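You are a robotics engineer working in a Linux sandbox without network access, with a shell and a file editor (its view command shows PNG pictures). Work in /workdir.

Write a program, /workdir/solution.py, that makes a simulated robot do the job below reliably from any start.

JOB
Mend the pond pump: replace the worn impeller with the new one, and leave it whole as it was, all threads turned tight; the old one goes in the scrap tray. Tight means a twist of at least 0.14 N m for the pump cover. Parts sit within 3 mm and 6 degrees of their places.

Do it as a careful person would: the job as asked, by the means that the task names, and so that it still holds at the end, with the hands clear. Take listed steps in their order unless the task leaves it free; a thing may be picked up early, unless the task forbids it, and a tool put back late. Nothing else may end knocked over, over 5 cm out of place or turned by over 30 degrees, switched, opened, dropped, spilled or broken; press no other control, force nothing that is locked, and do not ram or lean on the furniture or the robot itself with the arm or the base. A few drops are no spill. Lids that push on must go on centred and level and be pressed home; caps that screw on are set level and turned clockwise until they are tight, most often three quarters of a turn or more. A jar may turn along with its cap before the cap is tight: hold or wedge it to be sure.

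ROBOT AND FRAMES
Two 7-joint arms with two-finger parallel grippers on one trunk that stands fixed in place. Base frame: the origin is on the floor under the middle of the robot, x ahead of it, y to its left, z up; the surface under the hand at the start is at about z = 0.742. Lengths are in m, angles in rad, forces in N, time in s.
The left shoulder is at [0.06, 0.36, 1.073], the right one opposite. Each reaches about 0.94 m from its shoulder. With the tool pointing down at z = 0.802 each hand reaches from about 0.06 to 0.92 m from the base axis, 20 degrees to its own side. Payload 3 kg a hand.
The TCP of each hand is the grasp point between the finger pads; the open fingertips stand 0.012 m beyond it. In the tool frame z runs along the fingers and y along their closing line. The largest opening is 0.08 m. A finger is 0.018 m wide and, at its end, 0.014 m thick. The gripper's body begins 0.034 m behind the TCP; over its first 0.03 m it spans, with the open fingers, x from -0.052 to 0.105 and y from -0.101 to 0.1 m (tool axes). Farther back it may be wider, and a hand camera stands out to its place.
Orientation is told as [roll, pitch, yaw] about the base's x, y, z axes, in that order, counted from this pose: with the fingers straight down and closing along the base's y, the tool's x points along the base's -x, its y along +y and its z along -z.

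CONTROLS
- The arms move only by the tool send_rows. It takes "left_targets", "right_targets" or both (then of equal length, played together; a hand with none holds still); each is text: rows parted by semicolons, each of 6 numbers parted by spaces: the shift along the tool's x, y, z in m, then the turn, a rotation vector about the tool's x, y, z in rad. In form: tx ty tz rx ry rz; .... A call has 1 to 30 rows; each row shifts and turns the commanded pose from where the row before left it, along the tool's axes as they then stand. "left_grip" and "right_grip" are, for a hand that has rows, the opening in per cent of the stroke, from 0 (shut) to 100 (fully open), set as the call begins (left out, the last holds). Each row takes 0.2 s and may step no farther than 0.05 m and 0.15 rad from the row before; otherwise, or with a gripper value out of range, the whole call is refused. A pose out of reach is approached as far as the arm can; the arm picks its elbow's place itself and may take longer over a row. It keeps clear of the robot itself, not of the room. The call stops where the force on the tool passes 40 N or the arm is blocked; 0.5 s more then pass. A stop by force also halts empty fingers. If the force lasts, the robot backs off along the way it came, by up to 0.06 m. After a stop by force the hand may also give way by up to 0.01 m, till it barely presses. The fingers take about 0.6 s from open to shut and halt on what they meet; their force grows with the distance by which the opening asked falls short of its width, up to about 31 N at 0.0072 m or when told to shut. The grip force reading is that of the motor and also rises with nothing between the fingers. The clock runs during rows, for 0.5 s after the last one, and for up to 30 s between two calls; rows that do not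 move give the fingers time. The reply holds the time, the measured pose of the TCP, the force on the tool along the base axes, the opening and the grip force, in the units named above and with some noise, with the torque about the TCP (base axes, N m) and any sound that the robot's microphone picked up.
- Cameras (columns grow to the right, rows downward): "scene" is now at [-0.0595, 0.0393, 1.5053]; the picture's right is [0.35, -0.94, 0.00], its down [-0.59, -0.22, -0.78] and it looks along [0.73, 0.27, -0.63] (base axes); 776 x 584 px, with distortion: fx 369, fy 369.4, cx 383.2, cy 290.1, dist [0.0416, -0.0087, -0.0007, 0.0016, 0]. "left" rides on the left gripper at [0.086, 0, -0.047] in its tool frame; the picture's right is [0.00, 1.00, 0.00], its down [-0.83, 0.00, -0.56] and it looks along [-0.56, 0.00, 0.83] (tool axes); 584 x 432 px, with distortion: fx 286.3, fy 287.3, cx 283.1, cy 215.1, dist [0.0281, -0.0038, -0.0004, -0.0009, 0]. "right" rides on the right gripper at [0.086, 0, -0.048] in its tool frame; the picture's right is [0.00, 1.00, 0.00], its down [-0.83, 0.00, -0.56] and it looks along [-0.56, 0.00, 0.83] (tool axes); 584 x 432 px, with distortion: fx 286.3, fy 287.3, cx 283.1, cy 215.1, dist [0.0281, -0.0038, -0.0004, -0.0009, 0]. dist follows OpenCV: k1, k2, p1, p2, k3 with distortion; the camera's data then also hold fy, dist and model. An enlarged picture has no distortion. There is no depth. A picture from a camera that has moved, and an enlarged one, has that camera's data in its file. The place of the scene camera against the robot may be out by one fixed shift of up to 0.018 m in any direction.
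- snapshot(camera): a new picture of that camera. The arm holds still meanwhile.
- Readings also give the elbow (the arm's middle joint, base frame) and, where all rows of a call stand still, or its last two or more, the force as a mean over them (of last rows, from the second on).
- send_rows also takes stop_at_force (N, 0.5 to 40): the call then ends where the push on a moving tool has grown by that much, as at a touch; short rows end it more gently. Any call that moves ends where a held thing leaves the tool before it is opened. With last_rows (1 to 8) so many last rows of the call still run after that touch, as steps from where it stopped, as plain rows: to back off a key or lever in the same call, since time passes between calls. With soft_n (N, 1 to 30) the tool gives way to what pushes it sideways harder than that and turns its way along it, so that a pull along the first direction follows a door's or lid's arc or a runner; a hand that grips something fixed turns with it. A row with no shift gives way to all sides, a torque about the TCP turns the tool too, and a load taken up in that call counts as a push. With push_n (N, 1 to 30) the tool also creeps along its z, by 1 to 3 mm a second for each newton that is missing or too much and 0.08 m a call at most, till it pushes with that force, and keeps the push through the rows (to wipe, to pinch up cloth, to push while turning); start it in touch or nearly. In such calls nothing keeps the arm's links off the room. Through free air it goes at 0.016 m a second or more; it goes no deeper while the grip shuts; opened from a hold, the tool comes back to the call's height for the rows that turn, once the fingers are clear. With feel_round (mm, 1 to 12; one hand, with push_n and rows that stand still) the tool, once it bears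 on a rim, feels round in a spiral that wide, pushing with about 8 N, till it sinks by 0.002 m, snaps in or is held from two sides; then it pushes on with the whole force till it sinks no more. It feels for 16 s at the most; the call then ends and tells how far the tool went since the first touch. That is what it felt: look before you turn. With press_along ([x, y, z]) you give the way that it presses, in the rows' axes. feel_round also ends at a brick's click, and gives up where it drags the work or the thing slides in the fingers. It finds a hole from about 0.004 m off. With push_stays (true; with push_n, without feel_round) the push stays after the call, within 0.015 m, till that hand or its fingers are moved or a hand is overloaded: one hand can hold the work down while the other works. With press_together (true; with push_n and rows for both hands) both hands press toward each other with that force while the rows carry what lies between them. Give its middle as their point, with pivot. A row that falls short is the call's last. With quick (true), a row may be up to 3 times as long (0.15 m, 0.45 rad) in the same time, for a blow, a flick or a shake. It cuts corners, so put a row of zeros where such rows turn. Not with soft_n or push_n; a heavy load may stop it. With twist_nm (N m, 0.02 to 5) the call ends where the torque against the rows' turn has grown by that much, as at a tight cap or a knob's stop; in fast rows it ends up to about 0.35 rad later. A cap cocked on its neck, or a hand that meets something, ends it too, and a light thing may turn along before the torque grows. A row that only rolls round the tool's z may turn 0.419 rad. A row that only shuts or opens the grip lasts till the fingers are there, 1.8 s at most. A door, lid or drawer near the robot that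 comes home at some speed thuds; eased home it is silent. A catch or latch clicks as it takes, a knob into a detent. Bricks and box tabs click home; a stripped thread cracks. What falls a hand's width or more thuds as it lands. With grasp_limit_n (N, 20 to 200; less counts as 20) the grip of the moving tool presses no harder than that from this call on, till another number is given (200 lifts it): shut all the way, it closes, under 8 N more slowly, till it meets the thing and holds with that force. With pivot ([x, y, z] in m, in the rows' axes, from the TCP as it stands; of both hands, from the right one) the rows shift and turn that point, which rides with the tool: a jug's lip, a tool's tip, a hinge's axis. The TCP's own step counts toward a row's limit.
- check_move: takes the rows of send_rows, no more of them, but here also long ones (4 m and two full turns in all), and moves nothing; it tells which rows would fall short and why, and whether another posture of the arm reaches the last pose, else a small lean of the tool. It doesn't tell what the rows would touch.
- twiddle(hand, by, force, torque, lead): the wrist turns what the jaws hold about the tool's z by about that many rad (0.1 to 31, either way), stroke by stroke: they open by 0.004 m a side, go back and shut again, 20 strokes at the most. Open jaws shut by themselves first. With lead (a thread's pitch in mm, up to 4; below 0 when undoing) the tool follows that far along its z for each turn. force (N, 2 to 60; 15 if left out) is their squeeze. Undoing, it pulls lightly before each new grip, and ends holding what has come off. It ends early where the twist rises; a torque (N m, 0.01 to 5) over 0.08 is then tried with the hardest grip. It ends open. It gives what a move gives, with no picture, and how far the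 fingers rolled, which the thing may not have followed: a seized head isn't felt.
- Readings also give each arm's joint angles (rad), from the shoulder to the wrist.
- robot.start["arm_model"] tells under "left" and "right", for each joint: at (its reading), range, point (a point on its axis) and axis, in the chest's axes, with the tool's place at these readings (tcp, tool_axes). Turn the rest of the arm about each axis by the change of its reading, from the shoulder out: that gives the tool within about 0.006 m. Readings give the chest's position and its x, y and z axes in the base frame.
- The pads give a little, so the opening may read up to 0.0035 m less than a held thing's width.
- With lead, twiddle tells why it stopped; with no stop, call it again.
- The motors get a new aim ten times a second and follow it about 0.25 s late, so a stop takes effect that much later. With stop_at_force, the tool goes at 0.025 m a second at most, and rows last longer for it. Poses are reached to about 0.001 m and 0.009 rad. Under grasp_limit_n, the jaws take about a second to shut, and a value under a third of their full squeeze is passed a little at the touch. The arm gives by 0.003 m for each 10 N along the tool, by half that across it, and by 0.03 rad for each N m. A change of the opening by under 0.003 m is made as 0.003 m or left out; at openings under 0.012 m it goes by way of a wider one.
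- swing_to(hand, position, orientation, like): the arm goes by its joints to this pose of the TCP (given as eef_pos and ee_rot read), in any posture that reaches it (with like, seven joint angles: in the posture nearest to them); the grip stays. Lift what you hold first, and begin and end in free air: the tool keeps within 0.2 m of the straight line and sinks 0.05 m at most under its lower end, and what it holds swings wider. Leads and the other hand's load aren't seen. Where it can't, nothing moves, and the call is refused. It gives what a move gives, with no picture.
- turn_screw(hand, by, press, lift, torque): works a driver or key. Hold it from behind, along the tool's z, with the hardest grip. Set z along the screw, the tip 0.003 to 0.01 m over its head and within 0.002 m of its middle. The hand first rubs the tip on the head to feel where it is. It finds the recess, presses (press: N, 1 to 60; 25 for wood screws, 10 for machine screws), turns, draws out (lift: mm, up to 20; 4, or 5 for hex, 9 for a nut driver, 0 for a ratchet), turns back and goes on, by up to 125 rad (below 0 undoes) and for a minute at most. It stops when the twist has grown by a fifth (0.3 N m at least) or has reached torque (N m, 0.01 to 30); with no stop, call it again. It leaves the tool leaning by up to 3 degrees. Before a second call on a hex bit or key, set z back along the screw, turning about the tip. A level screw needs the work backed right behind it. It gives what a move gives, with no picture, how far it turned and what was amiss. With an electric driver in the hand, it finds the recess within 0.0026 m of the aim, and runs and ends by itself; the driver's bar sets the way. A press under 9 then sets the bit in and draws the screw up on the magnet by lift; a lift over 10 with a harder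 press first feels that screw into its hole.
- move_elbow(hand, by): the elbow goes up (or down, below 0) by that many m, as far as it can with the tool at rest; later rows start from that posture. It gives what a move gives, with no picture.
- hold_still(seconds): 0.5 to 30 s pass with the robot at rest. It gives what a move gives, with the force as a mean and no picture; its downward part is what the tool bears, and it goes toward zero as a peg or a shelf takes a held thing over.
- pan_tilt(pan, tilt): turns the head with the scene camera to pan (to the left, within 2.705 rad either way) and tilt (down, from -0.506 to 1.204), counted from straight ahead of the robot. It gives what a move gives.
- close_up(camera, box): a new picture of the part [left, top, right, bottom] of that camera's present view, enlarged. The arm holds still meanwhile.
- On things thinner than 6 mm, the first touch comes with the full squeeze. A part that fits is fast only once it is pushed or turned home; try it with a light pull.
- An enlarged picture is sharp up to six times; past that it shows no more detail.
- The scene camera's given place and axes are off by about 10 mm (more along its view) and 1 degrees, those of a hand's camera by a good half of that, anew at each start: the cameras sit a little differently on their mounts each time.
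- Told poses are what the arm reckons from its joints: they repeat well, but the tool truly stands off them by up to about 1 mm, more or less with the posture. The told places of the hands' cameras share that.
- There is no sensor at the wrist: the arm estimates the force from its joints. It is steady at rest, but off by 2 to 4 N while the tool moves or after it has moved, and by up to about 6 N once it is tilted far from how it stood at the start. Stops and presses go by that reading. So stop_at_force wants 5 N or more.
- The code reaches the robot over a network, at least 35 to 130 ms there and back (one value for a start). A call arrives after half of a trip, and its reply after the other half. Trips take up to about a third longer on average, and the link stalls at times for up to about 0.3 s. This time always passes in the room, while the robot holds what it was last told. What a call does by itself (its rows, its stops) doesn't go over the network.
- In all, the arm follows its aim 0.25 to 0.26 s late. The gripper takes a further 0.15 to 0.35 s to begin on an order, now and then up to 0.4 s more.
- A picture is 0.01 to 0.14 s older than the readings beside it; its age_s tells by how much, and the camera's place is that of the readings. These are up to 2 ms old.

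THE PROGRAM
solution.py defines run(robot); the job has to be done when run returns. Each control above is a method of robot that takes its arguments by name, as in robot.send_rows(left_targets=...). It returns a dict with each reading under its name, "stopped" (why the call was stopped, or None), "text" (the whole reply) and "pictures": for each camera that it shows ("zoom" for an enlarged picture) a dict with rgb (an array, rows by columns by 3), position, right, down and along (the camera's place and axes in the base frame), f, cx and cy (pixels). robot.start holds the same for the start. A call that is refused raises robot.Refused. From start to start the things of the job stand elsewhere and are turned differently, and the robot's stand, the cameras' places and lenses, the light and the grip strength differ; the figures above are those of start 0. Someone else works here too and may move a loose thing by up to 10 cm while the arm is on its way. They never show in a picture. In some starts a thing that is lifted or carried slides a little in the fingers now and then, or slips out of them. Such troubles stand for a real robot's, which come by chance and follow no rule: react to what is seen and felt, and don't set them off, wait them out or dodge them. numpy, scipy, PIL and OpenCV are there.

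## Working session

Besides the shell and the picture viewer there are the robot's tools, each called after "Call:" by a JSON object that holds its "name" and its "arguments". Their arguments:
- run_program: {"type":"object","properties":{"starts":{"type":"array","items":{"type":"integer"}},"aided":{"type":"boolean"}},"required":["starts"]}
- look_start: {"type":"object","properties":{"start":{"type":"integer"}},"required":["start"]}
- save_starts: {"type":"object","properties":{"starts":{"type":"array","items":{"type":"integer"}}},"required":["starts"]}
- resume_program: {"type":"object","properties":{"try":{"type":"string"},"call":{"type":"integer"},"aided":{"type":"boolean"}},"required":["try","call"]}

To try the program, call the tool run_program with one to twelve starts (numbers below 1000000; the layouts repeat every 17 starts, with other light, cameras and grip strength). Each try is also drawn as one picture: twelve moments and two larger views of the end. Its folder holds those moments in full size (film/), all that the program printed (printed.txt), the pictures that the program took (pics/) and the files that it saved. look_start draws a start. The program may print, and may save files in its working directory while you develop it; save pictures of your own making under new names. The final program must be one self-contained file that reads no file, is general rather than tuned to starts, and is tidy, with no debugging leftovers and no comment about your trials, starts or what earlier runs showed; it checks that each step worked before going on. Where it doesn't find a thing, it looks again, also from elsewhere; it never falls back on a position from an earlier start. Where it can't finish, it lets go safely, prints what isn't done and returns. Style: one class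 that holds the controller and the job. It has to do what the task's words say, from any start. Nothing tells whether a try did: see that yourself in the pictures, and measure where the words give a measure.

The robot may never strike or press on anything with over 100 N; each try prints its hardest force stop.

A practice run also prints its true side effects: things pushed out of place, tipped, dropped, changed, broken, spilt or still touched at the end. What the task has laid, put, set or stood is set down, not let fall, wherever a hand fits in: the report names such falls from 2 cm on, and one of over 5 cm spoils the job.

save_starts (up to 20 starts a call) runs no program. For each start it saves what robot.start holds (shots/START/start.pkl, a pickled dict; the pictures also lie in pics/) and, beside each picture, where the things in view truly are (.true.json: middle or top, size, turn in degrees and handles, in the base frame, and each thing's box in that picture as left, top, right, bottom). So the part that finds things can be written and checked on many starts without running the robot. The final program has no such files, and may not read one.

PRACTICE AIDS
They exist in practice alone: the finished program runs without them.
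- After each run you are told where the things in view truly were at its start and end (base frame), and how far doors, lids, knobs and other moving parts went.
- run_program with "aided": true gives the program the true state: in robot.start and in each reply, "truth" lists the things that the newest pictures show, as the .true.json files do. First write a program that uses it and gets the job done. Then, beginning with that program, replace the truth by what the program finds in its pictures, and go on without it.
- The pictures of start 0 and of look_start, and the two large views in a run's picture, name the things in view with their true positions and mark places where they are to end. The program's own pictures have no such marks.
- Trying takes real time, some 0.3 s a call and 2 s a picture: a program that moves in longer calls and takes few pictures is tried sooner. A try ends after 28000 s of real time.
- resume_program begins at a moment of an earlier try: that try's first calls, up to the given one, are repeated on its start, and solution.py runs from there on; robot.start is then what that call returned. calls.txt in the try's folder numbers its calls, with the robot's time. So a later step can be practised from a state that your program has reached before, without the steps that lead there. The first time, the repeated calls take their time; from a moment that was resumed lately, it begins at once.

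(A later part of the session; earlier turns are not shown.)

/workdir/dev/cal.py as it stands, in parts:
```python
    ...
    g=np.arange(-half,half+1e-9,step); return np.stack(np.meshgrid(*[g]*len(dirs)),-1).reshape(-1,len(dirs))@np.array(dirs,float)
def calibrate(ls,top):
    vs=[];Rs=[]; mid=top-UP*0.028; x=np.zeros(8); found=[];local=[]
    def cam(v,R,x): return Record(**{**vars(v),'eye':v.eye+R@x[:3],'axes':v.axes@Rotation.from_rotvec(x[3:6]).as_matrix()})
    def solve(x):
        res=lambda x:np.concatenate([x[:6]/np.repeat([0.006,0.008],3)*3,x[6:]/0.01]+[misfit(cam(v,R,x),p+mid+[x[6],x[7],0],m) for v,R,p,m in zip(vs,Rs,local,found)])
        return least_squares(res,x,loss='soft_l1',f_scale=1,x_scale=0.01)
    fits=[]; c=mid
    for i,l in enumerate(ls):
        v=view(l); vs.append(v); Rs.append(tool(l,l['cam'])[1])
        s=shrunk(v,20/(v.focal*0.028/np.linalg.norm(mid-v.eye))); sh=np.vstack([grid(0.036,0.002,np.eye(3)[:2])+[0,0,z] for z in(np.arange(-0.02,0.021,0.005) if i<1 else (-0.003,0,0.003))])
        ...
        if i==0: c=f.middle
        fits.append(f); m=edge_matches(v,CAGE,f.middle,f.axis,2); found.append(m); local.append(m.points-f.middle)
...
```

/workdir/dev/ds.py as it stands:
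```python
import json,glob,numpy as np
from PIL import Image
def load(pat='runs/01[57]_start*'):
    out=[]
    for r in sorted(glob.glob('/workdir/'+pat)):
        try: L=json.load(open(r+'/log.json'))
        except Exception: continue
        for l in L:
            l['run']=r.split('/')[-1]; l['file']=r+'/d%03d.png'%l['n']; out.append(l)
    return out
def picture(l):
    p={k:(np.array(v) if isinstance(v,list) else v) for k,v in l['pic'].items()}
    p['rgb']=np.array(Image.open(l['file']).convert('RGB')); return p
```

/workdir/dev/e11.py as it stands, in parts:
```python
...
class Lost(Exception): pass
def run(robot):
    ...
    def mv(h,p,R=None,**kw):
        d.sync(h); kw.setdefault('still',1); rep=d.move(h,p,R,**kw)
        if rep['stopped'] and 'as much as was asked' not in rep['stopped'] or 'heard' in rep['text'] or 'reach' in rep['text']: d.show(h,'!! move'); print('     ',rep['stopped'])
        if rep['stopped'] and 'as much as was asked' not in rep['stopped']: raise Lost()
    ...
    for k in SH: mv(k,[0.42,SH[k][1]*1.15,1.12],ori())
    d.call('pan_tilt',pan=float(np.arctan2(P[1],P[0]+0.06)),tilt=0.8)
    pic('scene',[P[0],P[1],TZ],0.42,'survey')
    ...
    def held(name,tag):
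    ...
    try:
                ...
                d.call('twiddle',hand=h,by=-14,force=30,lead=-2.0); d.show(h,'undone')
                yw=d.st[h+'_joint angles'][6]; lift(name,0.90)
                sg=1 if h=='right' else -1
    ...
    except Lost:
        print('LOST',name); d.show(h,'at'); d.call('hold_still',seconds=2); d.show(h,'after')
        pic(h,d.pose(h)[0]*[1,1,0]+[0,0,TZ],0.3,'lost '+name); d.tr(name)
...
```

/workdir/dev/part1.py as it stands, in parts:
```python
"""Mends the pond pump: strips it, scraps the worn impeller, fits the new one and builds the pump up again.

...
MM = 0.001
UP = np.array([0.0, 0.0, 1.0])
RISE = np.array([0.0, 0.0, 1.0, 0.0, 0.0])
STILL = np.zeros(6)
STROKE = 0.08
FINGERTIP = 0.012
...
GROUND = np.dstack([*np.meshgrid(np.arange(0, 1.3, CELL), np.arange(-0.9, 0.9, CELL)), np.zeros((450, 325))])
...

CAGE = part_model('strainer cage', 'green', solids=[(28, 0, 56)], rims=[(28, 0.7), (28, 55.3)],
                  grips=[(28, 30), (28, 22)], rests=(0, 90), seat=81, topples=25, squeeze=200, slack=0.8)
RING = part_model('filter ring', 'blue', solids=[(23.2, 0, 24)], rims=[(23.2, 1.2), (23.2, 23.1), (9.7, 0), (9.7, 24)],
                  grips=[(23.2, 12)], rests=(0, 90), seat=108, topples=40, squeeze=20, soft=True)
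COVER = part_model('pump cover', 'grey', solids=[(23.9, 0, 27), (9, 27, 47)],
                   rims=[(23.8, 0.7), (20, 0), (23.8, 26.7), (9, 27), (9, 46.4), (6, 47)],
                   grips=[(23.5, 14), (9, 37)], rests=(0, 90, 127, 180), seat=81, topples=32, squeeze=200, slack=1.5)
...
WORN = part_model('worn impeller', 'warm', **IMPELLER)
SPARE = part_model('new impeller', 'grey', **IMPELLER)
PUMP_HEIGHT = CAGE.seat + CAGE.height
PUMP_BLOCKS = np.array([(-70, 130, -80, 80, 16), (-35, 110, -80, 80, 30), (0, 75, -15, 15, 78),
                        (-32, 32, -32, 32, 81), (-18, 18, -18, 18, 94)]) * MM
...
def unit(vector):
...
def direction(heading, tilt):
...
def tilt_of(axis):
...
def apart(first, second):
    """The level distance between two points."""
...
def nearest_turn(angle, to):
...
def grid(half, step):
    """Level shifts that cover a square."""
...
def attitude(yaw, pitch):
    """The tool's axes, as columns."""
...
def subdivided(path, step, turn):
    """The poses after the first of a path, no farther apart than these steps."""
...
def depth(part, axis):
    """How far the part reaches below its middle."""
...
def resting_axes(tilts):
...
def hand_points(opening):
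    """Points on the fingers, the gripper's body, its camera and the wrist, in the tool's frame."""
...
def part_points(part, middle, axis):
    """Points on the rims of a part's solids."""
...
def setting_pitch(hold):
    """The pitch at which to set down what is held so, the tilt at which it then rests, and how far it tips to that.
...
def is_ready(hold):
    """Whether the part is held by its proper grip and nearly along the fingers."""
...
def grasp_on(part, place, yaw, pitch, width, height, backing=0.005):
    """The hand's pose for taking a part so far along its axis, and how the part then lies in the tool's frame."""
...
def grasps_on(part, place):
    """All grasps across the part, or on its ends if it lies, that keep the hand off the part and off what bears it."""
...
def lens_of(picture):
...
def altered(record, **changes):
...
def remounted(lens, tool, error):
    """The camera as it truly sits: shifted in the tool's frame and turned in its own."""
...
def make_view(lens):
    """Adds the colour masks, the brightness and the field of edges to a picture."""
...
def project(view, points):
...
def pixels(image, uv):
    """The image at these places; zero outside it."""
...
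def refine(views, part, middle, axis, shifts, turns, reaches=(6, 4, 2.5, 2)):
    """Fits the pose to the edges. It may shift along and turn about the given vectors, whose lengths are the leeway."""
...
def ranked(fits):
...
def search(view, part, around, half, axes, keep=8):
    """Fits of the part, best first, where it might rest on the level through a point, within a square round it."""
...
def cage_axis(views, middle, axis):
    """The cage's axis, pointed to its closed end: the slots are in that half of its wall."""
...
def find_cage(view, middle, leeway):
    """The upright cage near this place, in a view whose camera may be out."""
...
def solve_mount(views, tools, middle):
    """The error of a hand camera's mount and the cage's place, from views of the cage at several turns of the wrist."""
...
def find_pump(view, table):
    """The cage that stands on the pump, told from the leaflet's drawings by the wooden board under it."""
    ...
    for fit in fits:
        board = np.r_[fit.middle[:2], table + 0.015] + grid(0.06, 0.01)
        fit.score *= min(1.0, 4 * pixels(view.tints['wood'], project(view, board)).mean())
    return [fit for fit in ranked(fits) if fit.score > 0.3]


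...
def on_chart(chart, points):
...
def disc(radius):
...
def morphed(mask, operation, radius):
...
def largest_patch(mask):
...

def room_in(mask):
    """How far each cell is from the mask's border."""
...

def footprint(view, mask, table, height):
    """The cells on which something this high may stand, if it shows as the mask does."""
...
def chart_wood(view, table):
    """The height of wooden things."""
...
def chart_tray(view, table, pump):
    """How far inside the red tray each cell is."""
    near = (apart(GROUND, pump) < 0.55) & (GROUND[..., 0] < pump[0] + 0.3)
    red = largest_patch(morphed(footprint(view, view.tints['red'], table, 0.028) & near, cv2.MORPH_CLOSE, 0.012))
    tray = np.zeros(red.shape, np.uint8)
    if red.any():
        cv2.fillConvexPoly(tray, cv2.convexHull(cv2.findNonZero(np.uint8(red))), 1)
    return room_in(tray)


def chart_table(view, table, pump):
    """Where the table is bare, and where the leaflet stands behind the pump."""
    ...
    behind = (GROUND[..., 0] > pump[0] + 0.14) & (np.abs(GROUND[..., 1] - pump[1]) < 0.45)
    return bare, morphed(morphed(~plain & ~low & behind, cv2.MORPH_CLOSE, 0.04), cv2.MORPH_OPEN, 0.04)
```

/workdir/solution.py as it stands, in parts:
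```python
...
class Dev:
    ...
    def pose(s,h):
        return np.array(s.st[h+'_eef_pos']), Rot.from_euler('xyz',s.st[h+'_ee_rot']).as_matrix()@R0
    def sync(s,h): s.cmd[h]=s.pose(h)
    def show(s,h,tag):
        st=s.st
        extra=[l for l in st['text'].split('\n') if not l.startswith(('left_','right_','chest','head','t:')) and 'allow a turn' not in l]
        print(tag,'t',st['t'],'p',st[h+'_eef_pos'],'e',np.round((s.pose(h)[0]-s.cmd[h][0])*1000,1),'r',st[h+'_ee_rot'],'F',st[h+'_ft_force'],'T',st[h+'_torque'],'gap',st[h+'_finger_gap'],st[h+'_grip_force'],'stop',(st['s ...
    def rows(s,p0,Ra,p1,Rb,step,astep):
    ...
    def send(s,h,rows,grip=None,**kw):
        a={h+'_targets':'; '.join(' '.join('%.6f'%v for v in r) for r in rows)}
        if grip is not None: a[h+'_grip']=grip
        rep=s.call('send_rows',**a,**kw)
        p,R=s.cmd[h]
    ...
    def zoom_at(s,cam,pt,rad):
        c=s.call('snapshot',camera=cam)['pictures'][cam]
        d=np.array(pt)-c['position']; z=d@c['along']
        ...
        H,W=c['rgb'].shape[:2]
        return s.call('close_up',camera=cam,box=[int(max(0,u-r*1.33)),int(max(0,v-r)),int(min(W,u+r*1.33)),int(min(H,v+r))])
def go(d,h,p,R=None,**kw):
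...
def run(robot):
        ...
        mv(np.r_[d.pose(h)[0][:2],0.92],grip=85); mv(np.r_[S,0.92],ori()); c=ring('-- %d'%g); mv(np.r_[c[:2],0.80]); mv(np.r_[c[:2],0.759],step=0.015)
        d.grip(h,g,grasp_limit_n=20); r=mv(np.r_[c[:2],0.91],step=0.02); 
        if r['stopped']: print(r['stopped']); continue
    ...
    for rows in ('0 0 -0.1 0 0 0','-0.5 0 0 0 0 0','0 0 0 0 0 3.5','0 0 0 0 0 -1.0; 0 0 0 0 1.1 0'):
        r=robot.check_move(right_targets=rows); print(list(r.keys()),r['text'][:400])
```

View /tmp/ch.png

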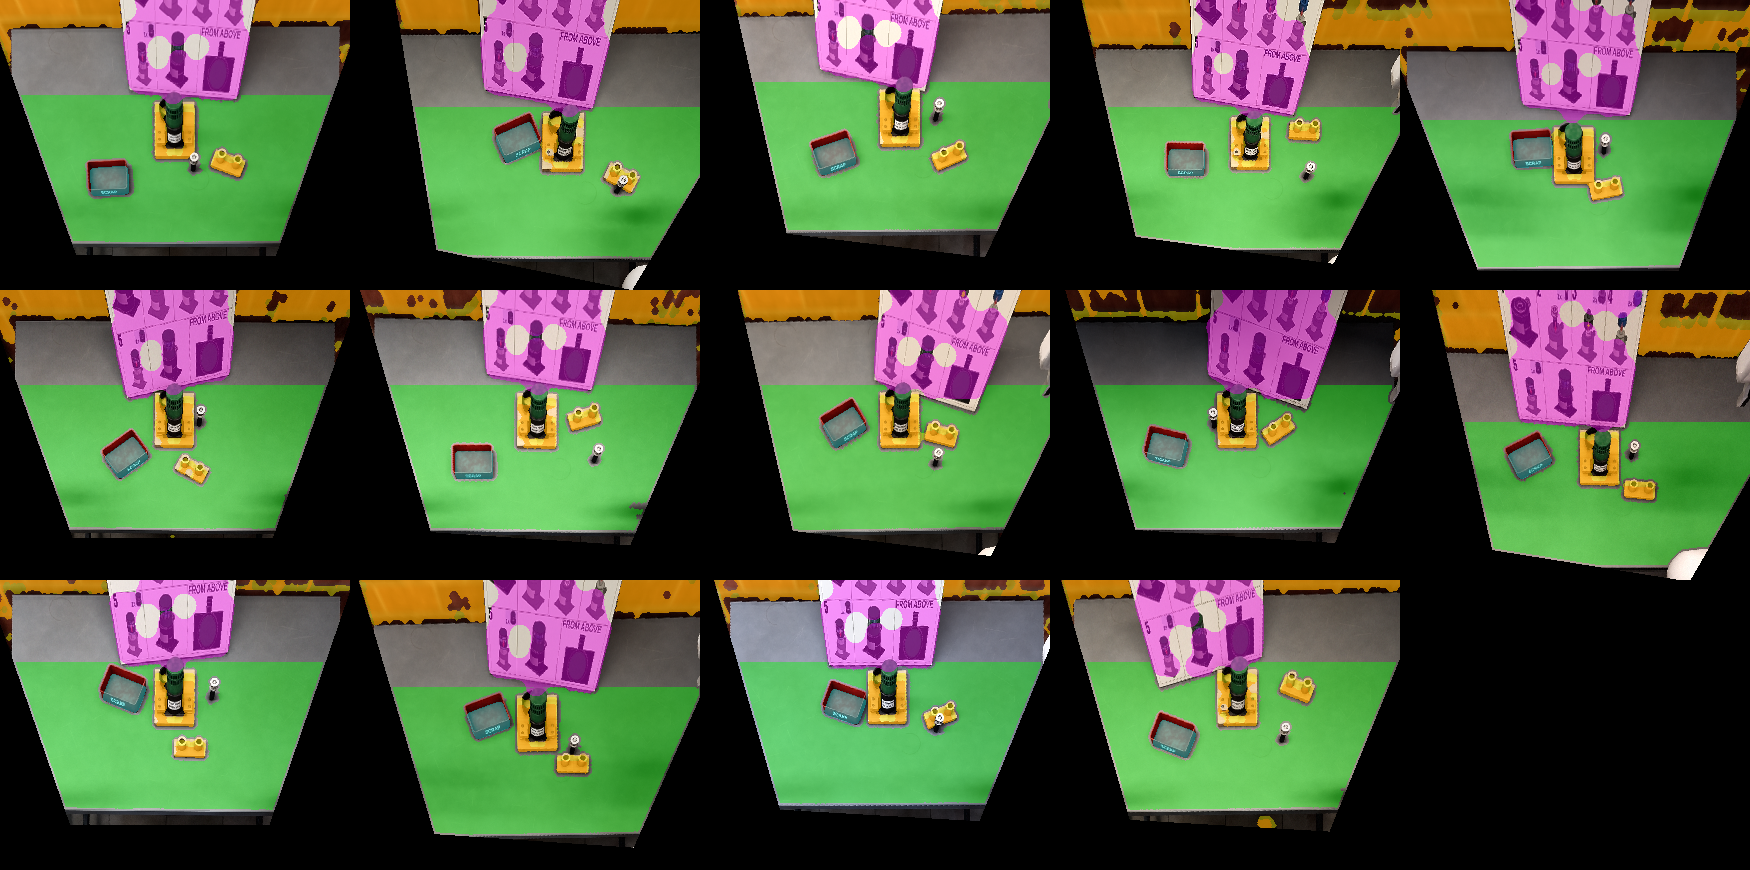

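```bash
cd /workdir/dev && python - <<'E'
s=open('part1.py').read()
s=s.replace('''        board = np.r_[fit.middle[:2], table + 0.015] + grid(0.06, 0.01)
        fit.score *= min(1.0, 4 * pixels(view.tints['wood'], project(view, board)).mean())
''','''        sides = np.r_[fit.middle[:2], table + 0.015] + np.array([[[0, 0.06, 0]], [[0, -0.06, 0]]]) + grid(0.03, 0.005)
        fit.score *= min(1.0, 4 * pixels(view.tints['wood'], project(view, sides)).mean(axis=1).min())
''')
s=s.replace('''def room_in(mask):''','''def hull_of(mask):
    hull = np.zeros(mask.shape, np.uint8)
    if mask.any():
        cv2.fillConvexPoly(hull, cv2.convexHull(cv2.findNonZero(np.uint8(largest_patch(mask)))), 1)
    return hull > 0


def room_in(mask):''')
s=s.replace('''    red = largest_patch(morphed(footprint(view, view.tints['red'], table, 0.028) & near, cv2.MORPH_CLOSE, 0.012))
    tray = np.zeros(red.shape, np.uint8)
    if red.any():
        cv2.fillConvexPoly(tray, cv2.convexHull(cv2.findNonZero(np.uint8(red))), 1)
    return room_in(tray)
''','''    return room_in(hull_of(morphed(footprint(view, view.tints['red'], table, 0.028) & near, cv2.MORPH_CLOSE, 0.012)))
''')
s=s.replace('''    return bare, morphed(morphed(~plain & ~low & behind, cv2.MORPH_CLOSE, 0.04), cv2.MORPH_OPEN, 0.04)
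''','''    return bare, hull_of(morphed(morphed(~plain & ~low & behind, cv2.MORPH_CLOSE, 0.04), cv2.MORPH_OPEN, 0.03))
''')
open('part1.py','w').write(s)
E
cat > part2.py <<'E'
class PumpRepair:
    """The controller and the job. One hand works at a time; the other waits at the side.

    Each step looks at how things stand, does the next thing toward its goal and returns whether the goal is reached.
    What goes wrong raises RuntimeError; the hand then gets clear and the step starts again from a new look.
    """

    def __init__(self, robot):
        self.robot, self.state = robot, dict(robot.start)
        chest = np.array(self.state['chest position'])
        self.shoulders = {'left': chest + [0.06, 0.36, 0], 'right': chest + [0.06, -0.36, 0]}
        self.hand = self.main = 'right'
        self.lenses = {}
        for hand in self.shoulders:
            lens, (tcp, tool) = lens_of(robot.start['pictures'][hand]), self.frame(hand)
            self.lenses[hand] = altered(lens, eye=(lens.eye - tcp) @ tool, axes=tool.T @ lens.axes)
        self.mount_errors = {camera: np.zeros(6) for camera in ('scene', *self.shoulders)}
        self.pans = [0.0, 0.45, -0.45]
        self.table, self.pump = 0.742, None
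        self.bare = self.leaflet = np.zeros(GROUND.shape[:2], bool)
        self.wood = self.tray = np.zeros(GROUND.shape[:2])
        self.places, self.fastened, self.failed_grasps = {}, set(), []
        self.held, self.snapped = None, False

    # Moving

    def call(self, control, **arguments):
        reply = getattr(self.robot, control)(**arguments)
        self.state.update(reply)
        self.snapped |= bool(re.search(r'heard:.*snap', reply['text']))
        if self.held and 'left the tool' in (reply['stopped'] or ''):
            self.lose()
        return reply

    def frame(self, hand=None):
        hand = hand or self.hand
        turn = Rotation.from_euler('xyz', self.state[hand + '_ee_rot']).as_matrix()
        return np.array(self.state[hand + '_eef_pos']), turn @ attitude(0, 0)

    def heading(self, point, hand=None):
        way = point[:2] - self.shoulders[hand or self.hand][:2]
        return np.arctan2(way[1], way[0])

    def easy_yaw(self, point, hand=None):
        """The yaw nearest to straight ahead that suits the arm at this point."""
        heading = self.heading(point, hand)
        return np.clip(0, heading - 0.9, heading + 0.9)

    def pose(self):
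        tcp, tool = self.frame()
        yaw = nearest_turn(np.arctan2(-tool[0, 1], tool[1, 1]), self.heading(tcp))
        return np.r_[tcp, yaw, np.arctan2(tool[2, 0], -tool[2, 2])]

    def gap(self):
        return self.state[self.hand + '_finger_gap']

    def rows_through(self, poses):
        (tcp, tool), rows = self.frame(), []
        for pose in poses:
            turned = attitude(*pose[3:])
            rows.append(np.r_[(pose[:3] - tcp) @ tool, Rotation.from_matrix(tool.T @ turned).as_rotvec()])
            tcp, tool = pose[:3], turned
        return rows

    def send(self, rows, control='send_rows', **options):
        targets = '; '.join(' '.join(f'{value:.6f}' for value in row) for row in rows)
        return self.call(control, **{self.hand + '_targets': targets}, **options)

    def move(self, *path, step=0.035, **options):
        """Goes through these poses in straight lines; returns whether a touch ended it."""
        poses = subdivided([self.pose(), *path], step, 0.12)
        for first in range(0, len(poses), 28):
            batch = poses[first:first + 28]
            stopped = self.send(self.rows_through(batch) + [STILL] * 2, **options)['stopped']
            if stopped and 'as much as was asked' in stopped:
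                return True
            if stopped:
                raise RuntimeError(stopped)
            miss = self.pose() - batch[-1]
            if np.linalg.norm(miss[:3]) > 0.01 or np.linalg.norm(miss[3:]) > 0.1:
                raise RuntimeError('the arm fell short')
        return False

    def settle(self, pose, step=0.01):
        """Goes to the pose exactly, with nothing in the way."""
        for _ in range(3):
            if self.move(pose, step=step, stop_at_force=10):
                raise RuntimeError('the hand met something on its way')
            if np.linalg.norm(self.pose()[:3] - pose[:3]) < 0.5 * MM:
                return

    def travel(self, goal):
        """Goes to the pose, or as little over it as is clear. A held part stays low, where a slip does least harm."""
        start = self.pose()
        path = np.array([start, *subdivided([start, np.r_[goal[:2], start[2], goal[3:]]], 0.02, 0.1)])
        relief = np.maximum(self.relief(0.025), 0.03) + 0.015
        points = hand_points(self.gap())
        if self.held:
            points = np.vstack([points, part_points(self.held.part, self.held.middle, self.held.axis)])
        heights = np.array([start[2] + self.overlaps(pose, points, relief).max() for pose in path])
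        if not self.held:
            heights = np.maximum(heights, np.linspace(start[2], goal[2], len(path)))
        heights[[0, -1]] = np.maximum(heights[[0, -1]], [start[2], goal[2]])
        steps = np.arange(len(path))
        path[:, 2] = (heights - 0.03 * np.maximum(np.abs(steps - steps[:, None]) - 1, 0)).max(axis=1)
        if path[0, 2] > start[2] + 0.004:
            self.move(path[0], step=0.012 if self.held else 0.025)
        self.move(*path[1:], np.r_[goal[:2], heights[-1], goal[3:]], step=0.04)

    def set_fingers(self, opening, squeeze=200):
        options = {self.hand + '_grip': 100 * opening / STROKE, 'grasp_limit_n': squeeze}
        start = self.pose()
        for _ in range(3):
            if not self.send([STILL] * 4, **options)['stopped']:
                return
            self.move(start, step=0.004, stop_at_force=10)
        raise RuntimeError('the fingers are blocked')

    def step_aside(self):
        rest = self.shoulders[self.hand] * [1, 1.15, 1] + [0.36, 0, 0.047]
        if np.linalg.norm(self.pose()[:3] - rest) > 0.02:
            self.travel(np.r_[rest, 0, 0])

    def use(self, hand):
        if hand != self.hand:
            self.step_aside()
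            self.hand = hand

    def strain(self, pose, hand):
        """How awkward a pose is for this arm: 0 when easy, infinite when out of its reach."""
        along = attitude(*pose[3:])[:, 2]
        flange = pose[:3] - 0.207 * along - self.shoulders[hand]
        stretch = np.linalg.norm(flange - 0.088 * unit(flange - (flange @ along) * along))
        twist = abs(pose[3] - self.heading(pose, hand))
        if stretch > 0.716 or twist > 2.2:
            return np.inf
        return 3 * max(0, 0.38 - stretch) + 5 * max(0, stretch - 0.69) + 0.5 * max(0, twist - 1.6)

    def can_reach(self, pose):
        above = pose + RISE * max(0.06, self.pose()[2] - pose[2] - 0.15)
        return 'every row is in reach' in self.send(
            self.rows_through(subdivided([self.pose(), above, pose], 0.15, 0.5)), 'check_move')

    # What stands on the table

    def relief(self, margin, without=None):
        """The height of things over the table, widened by a margin; the held part is left out."""
        relief = np.float32(np.max([self.wood, 0.27 * self.leaflet, 0.004 * (self.tray > 0),
                                    0.031 * ((self.tray > 0) & (self.tray < 0.016))], axis=0))
        if self.pump is not None:
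            x, y, _ = np.moveaxis(GROUND - self.pump, -1, 0)
            for near, far, right, left, height in PUMP_BLOCKS:
                relief = np.maximum(relief, np.float32(height * ((near < x) & (x < far) & (right < y) & (y < left))))
        for part in (CAGE, RING, COVER, WORN, SPARE):
            place = self.places.get(part.name)
            if place and part is not without:
                for radius, low, high in part.solids:
                    ends = place.middle + np.outer([low, high], place.axis)
                    top = ends[:, 2].max() + radius * np.sin(tilt_of(place.axis)) - self.table
                    covered = np.any([apart(GROUND, end) < radius for end in (*ends, ends.mean(axis=0))], axis=0)
                    relief = np.maximum(relief, np.float32(top * covered))
        return cv2.dilate(relief, disc(margin))

    def overlaps(self, pose, points, relief):
        """How far each of these points of the tool would be under the relief."""
        points = pose[:3] + points @ attitude(*pose[3:]).T
        return self.table + on_chart(relief, points) - points[:, 2]

    def seat(self, part):
        return Record(middle=self.pump + (self.table + part.seat + part.height / 2) * UP, axis=UP)

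    def is_on_pump(self, place):
        return apart(place.middle, self.pump) < 0.05 and place.middle[2] > self.table + 0.06

    def is_on_seat(self, part, place):
        """Whether the part sits where it belongs, though it may not be quite home."""
        offset = place.middle - self.seat(part).middle
        return np.hypot(*offset[:2]) < 0.0025 and abs(offset[2]) < 0.005 and tilt_of(place.axis) < np.radians(4.5)

    def free_spots(self, hands):
        """Places on the bare table for these hands, the roomiest and nearest first."""
        room = np.minimum(room_in(self.bare & (self.relief(0) == 0)), 0.11)
        spots = GROUND[::6, ::6].reshape(-1, 3)
        merit = on_chart(room, spots) - 0.1 * apart(spots, self.pump)
        for hand in hands:
            merit -= np.maximum(np.abs(apart(spots, self.shoulders[hand]) - 0.6) - 0.12, 0)
        spots = spots[np.argsort(-merit)[:40]]
        return spots[on_chart(room, spots) > 0.045] + self.table * UP

    def tray_spots(self, hand):
        """Places on the tray's floor that this hand reaches, from its middle outward."""
        spots = GROUND[self.tray > 0.04] + (self.table + 0.004) * UP
        spots = spots[apart(spots, self.shoulders[hand]) < 0.785]
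        return spots[np.argsort(apart(spots, GROUND[self.tray > 0].mean(axis=0)))] if len(spots) else spots

    # Seeing

    def see(self, point, radius, camera=None, lowest_row=10000):
        """An enlarged picture of what lies round the point."""
        camera = camera or self.hand
        lens = self.lenses[camera]
        tcp, tool = (np.zeros(3), np.eye(3)) if camera == 'scene' else self.frame()
        aimed = remounted(altered(lens, eye=tcp + tool @ lens.eye, axes=tool @ lens.axes), tool, self.mount_errors[camera])
        size = np.array([lens.rgb.shape[1], min(lens.rgb.shape[0], lowest_row)])
        half = np.minimum(lens.focal * radius / np.linalg.norm(point - aimed.eye) * np.array([4 / 3, 1]), size / 2)
        middle = np.clip(project(aimed, point), half, size - half)
        box = [int(edge) for edge in (*(middle - half), *(middle + half))]
        picture = self.call('close_up', camera=camera, box=box)['pictures']['zoom']
        return make_view(remounted(lens_of(picture), tool, self.mount_errors[camera]))

    def within_reach(self, point):
        shoulder = self.shoulders[self.hand]
        return np.r_[shoulder[:2] + (point - shoulder)[:2] * min(1, 0.782 / apart(point, shoulder)), point[2]]

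    def look(self, point, height, radius, side=0):
        """A slanting view of the point from a hand so high over it: from the front, or from one side (1 or -1)."""
        def awkwardness(hand):
            return max(0, abs(apart(point, self.shoulders[hand]) - 0.6) - 0.18) + 0.03 * (hand != self.hand)

        self.use(self.main if apart(point, self.pump) < 0.06 else min(self.shoulders, key=awkwardness))
        if self.gap() < 0.06:
            self.set_fingers(STROKE)
        yaw = self.heading(point) + 1.4 * side if side else self.easy_yaw(point)
        tcp = point + height * UP + (0.064 - 0.466 * height) * direction(yaw, np.pi / 2)
        self.travel(np.r_[self.within_reach(tcp), yaw, 0])
        view = self.see(point, radius, lowest_row=290)
        inside = np.ones(view.light.shape, bool)
        seen = morphed(footprint(view, inside, self.table, 0.03), cv2.MORPH_ERODE, 0.012) & (apart(GROUND, point) < 0.2)
        self.wood = np.where(seen & ~self.tray.astype(bool), chart_wood(view, self.table), self.wood)
        return view

    def survey(self):
        """A view of the whole table from the head, with the arms out of the way."""
        self.step_aside()
        view = self.see(self.pump + self.table * UP, 0.45, 'scene')
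        self.wood, self.tray = chart_wood(view, self.table), chart_tray(view, self.table, self.pump)
        return view

    def locate(self, part):
        """Finds where and how the part lies."""
        for guess in self.guesses(part):
            place = self.inspect(part, guess)
            if place:
                self.places[part.name] = place
                return place
        raise RuntimeError(f'the {part.name} is nowhere to be seen')

    def guesses(self, part):
        """Where to look: where the part was, on the pump, at what wider views from several sides show."""
        last, axes = self.places.get(part.name), resting_axes(part.rests)
        if last:
            if apart(last.middle, self.pump) < 0.07:
                yield self.seat(part)
            else:
                yield last
            around = np.r_[last.middle[:2], self.table]
            del self.places[part.name]
            for side in (0, 1, -1):
                fits = search(self.look(around, 0.3, 0.3, side), part, around, 0.22, axes)
                yield from (fit for fit in fits[:2] if fit.score > 0.42)
        fits = search(self.survey(), part, self.pump + self.table * UP, 0.5, axes)
        yield from (fit for fit in fits[:5] if fit.score > 0.35 and not on_chart(self.leaflet, fit.middle)
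                    and min(apart(fit.middle, shoulder) for shoulder in self.shoulders.values()) < 0.9)

    def inspect(self, part, guess):
        """The part's pose, if a close look finds it at or near the guess."""
        aim = guess.middle
        if not self.is_on_pump(guess):
            aim = np.r_[aim[:2], min(aim[2], self.table + 0.04)]
        views = [self.look(aim, 0.11, 0.075)]
        place = refine(views, part, guess.middle, guess.axis, np.eye(3) * 2 * MM, np.eye(3) * 0.03, (8, 5, 3, 2))
        if place.score < 0.58 or (self.is_on_pump(place) and not self.is_on_seat(part, place)):
            fits = ranked([place, *self.nearby_fits(views[0], part, aim)])[:4]
            if fits[0].score < 0.3:
                return None
            side = 1 if (fits[0].middle - self.pump)[1] < 0 else -1
            views.append(self.look(fits[0].middle, 0.11, 0.075, side))
            fits = [refine(views, part, fit.middle, fit.axis, np.eye(3) * 8 * MM, np.eye(3) * 0.15, (12, 8, 5, 3, 2))
                    for fit in fits]
            place = ranked(fits)[0]
        if place.score < 0.42 or place.middle[2] - depth(part, place.axis) < self.table - 0.005:
            return None
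        if part is CAGE:
            place.axis = cage_axis(views, place.middle, place.axis)
        if part is RING and place.axis[2] < 0:
            place.axis = -place.axis
        return place

    def nearby_fits(self, view, part, point):
        """Fits of the part round a point, resting on the table, on the pump's board or askew on the pump."""
        levels, tilts, distance = [0.0], part.rests, apart(point, self.pump)
        if distance < 0.05 and point[2] > self.table + 0.06:
            levels, tilts = np.arange(part.seat, 0.135, 0.012), np.r_[tilts, 0.25, 0.55]
        elif distance < 0.16:
            levels = [0.0, 0.016, 0.03]
        return [fit for level in levels for fit in
                search(view, part, np.r_[point[:2], self.table + level], 0.045, resting_axes(tilts), keep=4)]

    # Holding

    def held_place(self):
        tcp, tool = self.frame()
        return Record(middle=tcp + tool @ self.held.middle, axis=tool @ self.held.axis)

    def pose_for_held(self, point, yaw, pitch):
        """The hand's pose that puts the lowest point of the held part on this level, and its middle over the point."""
        tool = attitude(yaw, pitch)
        return np.r_[point + depth(self.held.part, tool @ self.held.axis) * UP - tool @ self.held.middle, yaw, pitch]

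    def lose(self):
        name = self.held.part.name
        self.places[name], self.held = self.held_place(), None
        raise RuntimeError(f'the {name} slipped from the fingers')

    def check_hold(self):
        """Makes sure that the part is still between the fingers, and measures how it lies there."""
        hold, place, (tcp, tool) = self.held, self.held_place(), self.frame()
        if self.gap() < 0.5 * hold.width:
            self.lose()
        if abs(hold.axis[1]) > 0.5:
            return
        squash = min(1.0, (self.gap() + 0.5 * MM) / hold.width) if hold.part.soft else 1.0
        fit = fit_between_fingers(self.see(place.middle, 0.055), hold.part, tcp, tool, place.middle, place.axis, squash)
        if fit.score > 0.33:
            hold.middle, hold.axis = (fit.middle - tcp) @ tool * [1, 0, 1], unit(fit.axis @ tool * [1, 0, 1])
        elif hold.part.soft:
            self.lose()

    def choose_grasp(self, part, place, hands):
        """The clearest grasp, by preference of one of these hands, from which the part can be stood upright."""
        if self.is_on_seat(part, place):
            self.use(self.main)
            radius, height = part.grips[0]
            upright = Record(middle=np.r_[self.pump[:2], place.middle[2]], axis=UP)
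            return grasp_on(part, upright, self.easy_yaw(self.pump), 0, 2 * radius, height)
        tight, roomy, options = self.relief(0.004, part), self.relief(0.016, part), []
        ends = [place, altered(place, axis=-place.axis)] if part is RING else [place]
        for grasp in (grasp for end in ends for grasp in grasps_on(part, end)):
            points, setting = hand_points(grasp.opening), setting_pitch(grasp)
            clash, brush = (max(0, self.overlaps(grasp.pose, points, relief).max()) for relief in (tight, roomy))
            cost = (80 * clash + 10 * brush + 1.0 * (setting.rest > 0) + setting.miss + 0.2 * abs(grasp.pose[4])
                    + 0.6 * (not is_ready(grasp))
                    + 0.7 * sum(np.allclose(grasp.pose, failed, atol=[0.01] * 3 + [0.3] * 2) for failed in self.failed_grasps))
            for hand in self.shoulders if clash < 0.035 else []:
                pose = grasp.pose.copy()
                pose[3] = nearest_turn(pose[3], self.heading(pose, hand))
                options.append((cost + self.strain(pose, hand) + 0.05 * abs(pose[3] - self.easy_yaw(pose, hand))
                                + 0.5 * (hand not in hands) + 0.02 * (hand != self.hand), hand, altered(grasp, pose=pose)))
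        for cost, hand, grasp in sorted(options, key=lambda option: option[0])[:25]:
            if cost < np.inf:
                self.use(hand)
                if self.can_reach(grasp.pose):
                    return grasp
        raise RuntimeError(f'no hand can get at the {part.name}')

    def close_on(self, grasp):
        part = grasp.part
        self.set_fingers(grasp.width - 0.0032 if part.soft else 0, part.squeeze)
        if not -0.007 < self.gap() - grasp.width < 0.004:
            raise RuntimeError(f'the fingers did not close on the {part.name} as they should')

    def reach_for(self, grasp, place):
        """Brings the open fingers round the part, after a last look that it is still there."""
        part = grasp.part
        self.travel(grasp.pose + 0.055 * RISE)
        self.set_fingers(grasp.opening)
        if not self.is_on_seat(part, place):
            fit = refine([self.see(place.middle, 0.06)], part, place.middle, place.axis,
                         np.diag([2, 2, 0.5]) * MM, np.eye(3) * 0.02, (8, 5, 3, 2))
            if fit.score < 0.3:
                raise RuntimeError(f'the {part.name} is no longer where it was')
            grasp.pose[:2] += (fit.middle - place.middle)[:2]
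        self.settle(grasp.pose)

    def pick(self, part, place, hands):
        """Takes the part up; returns whether one of these hands now holds it ready for use, and else parks it."""
        grasp, seated = self.choose_grasp(part, place, hands), self.is_on_seat(part, place)
        self.failed_grasps.append(grasp.pose.copy())
        self.reach_for(grasp, place)
        self.close_on(grasp)
        self.fastened.discard(part.name)
        if seated and part is COVER:
            self.unscrew()
        self.held = grasp
        del self.places[part.name]
        if seated:
            self.move(self.pose() + 0.016 * RISE, step=0.002)
        self.travel(self.pose())
        self.check_hold()
        self.failed_grasps.clear()
        if self.hand in hands and is_ready(grasp):
            return True
        self.park(hands)
        return False

    def park(self, hands=()):
        self.set_down(self.free_spots({self.hand, *hands}))

    def choose_setting(self, spots, pitch):
        """A clear pose in reach for setting the held part down; what is not ready goes down sideways to the arm."""
        relief, points = self.relief(0.012), hand_points(self.held.opening)
        outward = 1 if self.hand == 'left' else -1
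        for spot in spots:
            yaws = [self.heading(spot) + 1.5 * side for side in (outward, -outward)]
            for yaw in [self.easy_yaw(spot)] * is_ready(self.held) + yaws:
                pose = self.pose_for_held(spot, yaw, pitch)
                if (self.strain(pose, self.hand) < np.inf and self.overlaps(pose, points, relief).max() < 0
                        and self.can_reach(pose)):
                    return spot, pose
        raise RuntimeError(f'there is no place to set the {self.held.part.name} down')

    def set_down(self, spots, tint=None):
        """Sets the held part on the first of these spots that suits; the ground there must show the tint, if given."""
        part = self.held.part
        spot, pose = self.choose_setting(spots, setting_pitch(self.held).pitch)
        self.travel(pose)
        if is_ready(self.held):
            self.check_hold()
        setting = setting_pitch(self.held)
        pose = self.pose_for_held(spot, pose[3], setting.pitch)
        if tint:
            view = self.see(spot, 0.06)
            if pixels(view.tints[tint], project(view, spot + grid(0.024, 0.004))).mean() < 0.45:
                raise RuntimeError('the tray is not under the hand')
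        self.settle(pose + 0.012 * RISE)
        self.move(pose - (0.001 if part.soft else 0.005) * RISE, step=0.003, stop_at_force=6)
        if self.pose()[2] > pose[2] + 0.006:
            raise RuntimeError(f'the {part.name} came down on something')
        axis = self.held_place().axis
        axis = direction(np.arctan2(axis[1], axis[0]), setting.rest)
        self.release(Record(middle=spot + depth(part, axis) * UP, axis=axis))

    def release(self, place):
        hold, self.held = self.held, None
        self.places[hold.part.name] = place
        self.set_fingers(hold.opening, hold.part.squeeze)
        self.travel(self.pose())

    # The pump's joints

    def unscrew(self):
        for _ in range(3):
            if 'come off' in self.call('twiddle', hand=self.hand, by=-14, force=30, lead=-2.0)['text']:
                return
        raise RuntimeError('the pump cover does not come off')

    def insert(self):
        """Lowers the held part onto its seat and lets go of it."""
        part = self.held.part
        foot, yaw = self.pump + (self.table + part.seat) * UP, self.easy_yaw(self.pump)
        self.travel(self.pose_for_held(foot, yaw, 0))
        self.check_hold()
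        if not is_ready(self.held):
            raise RuntimeError(f'the {part.name} has swung round in the fingers')
        pitch = np.arctan2(self.held.axis[0], -self.held.axis[2])
        home = self.pose_for_held(foot, yaw, pitch if abs(pitch) > 0.04 else 0)
        self.settle(np.r_[home[:2], self.pose()[2] - 0.005, home[3:]])
        deepest = home - (0.001 if part.soft else 0.005) * RISE
        self.move(deepest, step=0.004, stop_at_force=12)
        if part is SPARE and self.pose()[2] > home[2] + 0.02:
            self.send([STILL] * 5, push_n=8, feel_round=5, press_along=[*(-UP @ self.frame()[1])])
            self.move(np.r_[self.pose()[:2], deepest[2:]], step=0.004, stop_at_force=12)
        if self.pose()[2] > home[2] + 0.008:
            raise RuntimeError(f'the {part.name} does not go onto its seat')
        self.release(self.seat(part))

    def tighten(self, grasp):
        for _ in range(3):
            if 'the torque asked for' in self.call('twiddle', hand=self.hand, by=14, force=20, lead=2.0, torque=0.3)['text']:
                return
        raise RuntimeError('the pump cover does not get tight')

    def press_home(self, grasp):
        self.close_on(grasp)
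        self.send([STILL] * 10, push_n=29)
        if not self.snapped:
            self.move(self.pose() - 0.003 * RISE, step=0.001, stop_at_force=6)
        for _ in range(8):
            push = self.state[self.hand + '_ft_force'][2]
            if push < 5:
                break
            self.send([[0, 0, -0.0003 * push, 0, 0, 0]] + [STILL] * 2)

    def fasten(self, part, place):
        grasp = self.choose_grasp(part, place, [self.main])
        self.reach_for(grasp, place)
        (self.tighten if part is COVER else self.press_home)(grasp)
        self.set_fingers(grasp.opening)
        self.fastened.add(part.name)
        self.travel(self.pose())

    # The steps

    def get_bearings(self):
        """Finds the pump, feels how high it stands, measures the cameras against it and charts the table."""
        for hand in self.shoulders:
            self.use(hand)
            self.step_aside()
        self.call('pan_tilt', pan=self.pans[0], tilt=0.8)
        self.pans = np.roll(self.pans, -1).tolist()
        self.mount_errors = {camera: np.zeros(6) for camera in self.mount_errors}
        self.lenses['scene'] = lens_of(self.call('snapshot', camera='scene')['pictures']['scene'])
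        view = self.see(np.array([0.7, 0, self.table]), 0.45, 'scene')
        fits = find_pump(view, self.table)
        if not fits:
            raise RuntimeError('the pump is not in view')
        ray = fits[0].middle - view.eye
        self.pump = (view.eye + ray * (self.table + CAGE.seat + CAGE.height / 2 - view.eye[2]) / ray[2]) * [1, 1, 0]
        self.main = min(self.shoulders, key=lambda hand: apart(self.pump, self.shoulders[hand]))
        self.use(self.main)
        self.touch_pump()
        for hand in sorted(self.shoulders, key=lambda hand: hand == self.main):
            self.use(hand)
            cage = self.calibrate()
        self.pump = cage * [1, 1, 0]
        self.mount_errors['scene'][:3] = cage - (view.eye + ray * (cage[2] - view.eye[2]) / ray[2])
        self.places = {part.name: self.seat(part) for part in (CAGE, RING, COVER, WORN)}
        self.bare, self.leaflet = chart_table(self.survey(), self.table, self.pump)
        return True

    def touch_pump(self):
        """Finds the cage with the hand's camera and its top with the fingertips, which gives the table's height."""
        yaw = self.easy_yaw(self.pump)
        self.travel(np.r_[self.within_reach(self.pump + (self.table + PUMP_HEIGHT + 0.1) * UP), yaw, 0])
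        self.set_fingers(STROKE)
        middle = self.seat(CAGE).middle
        fit = find_cage(self.see(middle, 0.09), middle, 0.03)
        if fit.score < 0.5:
            raise RuntimeError('the pump is not under the hand')
        self.pump, top = fit.middle * [1, 1, 0], fit.middle[2] + CAGE.height / 2 + FINGERTIP
        self.set_fingers(0)
        self.move(np.r_[self.within_reach(self.pump + (top + 0.03) * UP), yaw, 0])
        if not self.move(self.pose() - 0.06 * RISE, step=0.0025, stop_at_force=6):
            raise RuntimeError('the fingers did not meet the pump')
        self.table = self.pose()[2] - FINGERTIP - PUMP_HEIGHT
        self.move(self.pose() + 0.05 * RISE)

    def calibrate(self):
        """Measures how the working hand's camera sits on its mount; returns the cage's middle."""
        middle, heading, views, tools = self.seat(CAGE).middle, self.heading(self.pump), [], []
        self.set_fingers(STROKE)
        for turn, height in ((0, 0.13), (-1.6, 0.11), (-1.6, 0.055), (0, 0.055), (1.6, 0.055), (1.6, 0.11)):
            self.travel(np.r_[self.within_reach(middle + height * UP), heading + turn, 0])
            views.append(self.see(middle, 0.075))
            tools.append(self.frame()[1])
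        mount = solve_mount(views, tools, middle)
        if mount.score < 0.55:
            raise RuntimeError('the pictures of the pump do not agree')
        self.mount_errors[self.hand] = mount.error
        self.travel(np.r_[self.pose()[:3], heading, 0])
        return mount.middle

    def take_off(self, part):
        place = self.locate(part)
        if not self.is_on_pump(place):
            return True
        if self.pick(part, place, [self.main]):
            self.park()
        return False

    def scrap(self):
        self.survey()
        place = self.locate(WORN)
        if on_chart(self.tray, place.middle) > 0.016 and place.middle[2] < self.table + 0.036:
            return True
        hands = [hand for hand in self.shoulders if len(self.tray_spots(hand))]
        if not hands:
            raise RuntimeError('the scrap tray is not in sight and reach')
        if self.pick(WORN, place, hands if self.main not in hands else [self.main]):
            self.set_down(self.tray_spots(self.hand)[::4], 'red')
        return False

    def put_on(self, part):
        place = self.locate(part)
        if self.is_on_seat(part, place):
            if part in (COVER, CAGE) and part.name not in self.fastened:
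                self.fasten(part, place)
                return False
            if place.middle[2] - self.seat(part).middle[2] < part.slack:
                return True
        if self.pick(part, place, [self.main]):
            self.snapped = False
            self.insert()
        return False

    # The job

    def get_clear(self):
        """Lets things come to rest, parks what is held and lifts the open hand."""
        self.call('hold_still', seconds=2)
        if self.held:
            self.travel(self.pose())
            self.check_hold()
            self.park()
        self.set_fingers(min(STROKE, self.gap() + 0.016))
        self.travel(self.pose())

    def persist(self, step):
        """Repeats a step until it reaches its goal; returns whether it did."""
        troubles, clear = 0, True
        for _ in range(24):
            try:
                if not clear:
                    self.get_clear()
                    clear = True
                if step():
                    return True
            except (RuntimeError, self.robot.Refused) as trouble:
                print('Trouble:', trouble)
                troubles, clear = troubles + 1, False
                if troubles > 8:
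                    break
        return False

    def leave(self):
        self.get_clear()
        self.step_aside()
        return True

    def work(self):
        steps = {'find the pump': self.get_bearings,
                 'find the new impeller': lambda: self.locate(SPARE),
                 'take off the strainer cage': lambda: self.take_off(CAGE),
                 'take off the filter ring': lambda: self.take_off(RING),
                 'unscrew the pump cover': lambda: self.take_off(COVER),
                 'put the worn impeller in the scrap tray': self.scrap,
                 'fit the new impeller': lambda: self.put_on(SPARE),
                 'screw the pump cover tight': lambda: self.put_on(COVER),
                 'fit the filter ring': lambda: self.put_on(RING),
                 'press the strainer cage home': lambda: self.put_on(CAGE)}
        undone = list(steps)
        while undone and self.persist(steps[undone[0]]):
            undone.pop(0)
        if not self.persist(self.leave):
            undone.append('get the hands clear')
        print('Not done: ' + ', '.join(undone) if undone else 'The pump is mended.')


def run(robot):
    PumpRepair(robot).work()
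E
cat > dbg.py <<'E'


# ---- development only ----
import time, pickle, traceback
from PIL import Image
np.set_printoptions(precision=4, suppress=True, linewidth=200)
LOG = open('dbg.txt', 'w')
def log(*a): print(*a, file=LOG, flush=True)
_names = {'strainer cage', 'filter ring', 'pump cover', 'worn impeller', 'new impeller'}
def fmt(v):
    if isinstance(v, Record):
        if hasattr(v, 'name'): return v.name
        if hasattr(v, 'pose'): return 'grasp(%s w%.0f m%s a%s)' % (v.pose, v.width * 1e3, np.round(v.middle * 1e3, 1), np.round(v.axis, 2))
        if hasattr(v, 'middle'): return '(%s tilt %.1f hd %.0f sc %.2f)' % (v.middle, np.degrees(tilt_of(v.axis)), np.degrees(np.arctan2(v.axis[1], v.axis[0])), getattr(v, 'score', -1))
        return 'view'
    if isinstance(v, np.ndarray) and v.size > 8: return 'arr%s' % (v.shape,)
    if isinstance(v, tuple): return ' '.join(fmt(x) for x in v)
    return str(v)
class Debug(PumpRepair):
    def __init__(self, robot):
        self.truth = {}; self.npic = 0; self.ncall = 0; self.level = 0; self.drops = None
        super().__init__(robot)
    def call(self, control, **kw):
        self.ncall += 1
        try:
            return super().call(control, **kw)
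        finally:
            st = self.state; h = self.hand
            for t in st.get('truth') or []:
                if 'centre' in t: self.truth[t['name']] = t
            extra = [l for l in st['text'].split('\n') if not l.startswith(('left_', 'right_', 'chest', 'head', 't:', 'every row')) and 'allow a turn' not in l]
            if control in ('twiddle', 'check_move', 'send_rows') and extra or 'push_n' in kw:
                log('  ' * self.level + '#%d t%.0f' % (self.ncall, st['t']), control, {k: v for k, v in kw.items() if 'targets' not in k}, self.pose(), 'F', st[h + '_ft_force'], 'gap', self.gap(), ' | '.join(extra)[:260])
    def see(self, point, radius, camera=None, **kw):
        v = super().see(point, radius, camera, **kw)
        Image.fromarray(v.rgb).save('v%03d.jpg' % self.npic, quality=93)
        pickle.dump(dict(eye=v.eye, axes=v.axes, focal=v.focal, centre=v.centre, frame=self.frame(), gap=self.gap(), truth=dict(self.truth), held=self.held and {k: x for k, x in vars(self.held).items() if k != 'part'}), open('v%03d.pkl' % self.npic, 'wb'))
        log('  ' * self.level + 'v%03d #%d' % (self.npic, self.ncall), camera or self.hand); self.npic += 1
        return v
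def traced(name):
    inner = getattr(PumpRepair, name)
    def outer(self, *a, **kw):
        quiet = name in ('inspect', 'choose_grasp', 'choose_setting', 'check_hold', 'calibrate', 'touch_pump', 'close_on')
        if not quiet: log('  ' * self.level + '> %s #%d t%.0f' % (name, self.ncall, self.state['t']), fmt(a))
        self.level += 1
        try:
            r = inner(self, *a, **kw)
        except Exception as e:
            if not getattr(e, 'seen', 0):
                e.seen = 1; log('  ' * self.level + '!! %s #%d:' % (name, self.ncall), repr(e)[:300], self.hand, self.pose(), 'gap', self.gap(), 'q', self.state[self.hand + '_joint angles'])
                if not isinstance(e, RuntimeError): log(traceback.format_exc())
            raise
        finally: self.level -= 1
        pad = '  ' * self.level + '< ' + name
        if name == 'inspect':
            t = self.truth.get(a[0].name)
            log(pad, fmt(a), '->', fmt(r), ('TRUE err %s tilt %s' % (np.round((r.middle - t['centre']) * 1e3, 1), t['tilt'])) if t and r else ('TRUE %s tilt %s' % (t['centre'], t['tilt']) if t else ''))
        elif name == 'check_hold':
            t = self.truth.get(self.held.part.name)
            log(pad, 'm', np.round(self.held.middle * 1e3, 1), 'a', np.round(self.held.axis, 3), 'sc %.2f' % LAST[0], 'gap', self.gap(), ('TRUE err %s tilt %s' % (np.round((self.held_place().middle - t['centre']) * 1e3, 1), t['tilt'])) if t else '')
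        elif name == 'calibrate': log(pad, self.hand, r, self.mount_errors[self.hand])
        elif name == 'touch_pump': log(pad, self.pump, 'table %.4f' % self.table)
        elif name == 'close_on': log(pad, self.gap(), self.state[self.hand + '_grip_force'])
        elif quiet: log(pad, self.hand, fmt(r))
        return r
    setattr(Debug, name, outer)
for _n in 'get_bearings touch_pump calibrate inspect choose_grasp choose_setting check_hold close_on reach_for pick set_down release insert fasten take_off scrap put_on get_clear locate leave'.split(): traced(_n)
LAST = [0]
_fbf = fit_between_fingers
def fit_between_fingers(*a):
    r = _fbf(*a); LAST[0] = r.score; return r
def run(robot):
    d = Debug(robot); t0 = time.process_time()
    d.work(); log('END t%.0f calls %d pics %d cpu %.0f' % (d.state['t'], d.ncall, d.npic, time.process_time() - t0))
E
cat > build.sh <<'E'
#!/bin/bash
cd /workdir/dev; cat part1.py part2.py > final.py; cat final.py "$@" > /workdir/solution.py; python -m py_compile /workdir/solution.py && wc -l final.py
E
chmod +x build.sh; ./build.sh dbg.py; python t_chart.py | cut -c1-60; python -m pyflakes final.py 2>&1 | head
```

```text
1155 final.py
015_start4 ['0.78'] [0.011 0.009 0.   ] tray err [-0.001  0.
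015_start5 ['0.83'] [ 0.039 -0.029  0.   ] tray err [0.005 0
017_start1 ['0.79', '0.51'] [ 0.007 -0.001  0.   ] tray err 
017_start10 ['0.67', '0.54'] [-0.043 -0.005  0.   ] tray err
017_start11 ['0.82', '0.67'] [0.004 0.018 0.   ] tray err [0
017_start12 ['0.75'] [-0.018 -0.005  0.   ] tray err [ 0.006
017_start13 ['0.81'] [-0.016  0.003  0.   ] tray err [0.006 
017_start14 ['0.82'] [0.004 0.024 0.   ] tray err [ 0.001 -0
017_start15 ['0.75'] [-0.025  0.021  0.   ] tray err [ 0.005
017_start16 ['0.72', '0.35'] [-0.012  0.025  0.   ] tray err
017_start6 ['0.79'] [ 0.004 -0.016  0.   ] tray err [0.004 0
017_start7 ['0.86'] [-0.003  0.017  0.   ] tray err [-0.001 
017_start8 ['0.71'] [-0.032 -0.002  0.   ] tray err [ 0.006 
017_start9 ['0.73', '0.41'] [ 0.009 -0.002  0.   ] tray err 
python3.13: No module named pyflakes
```

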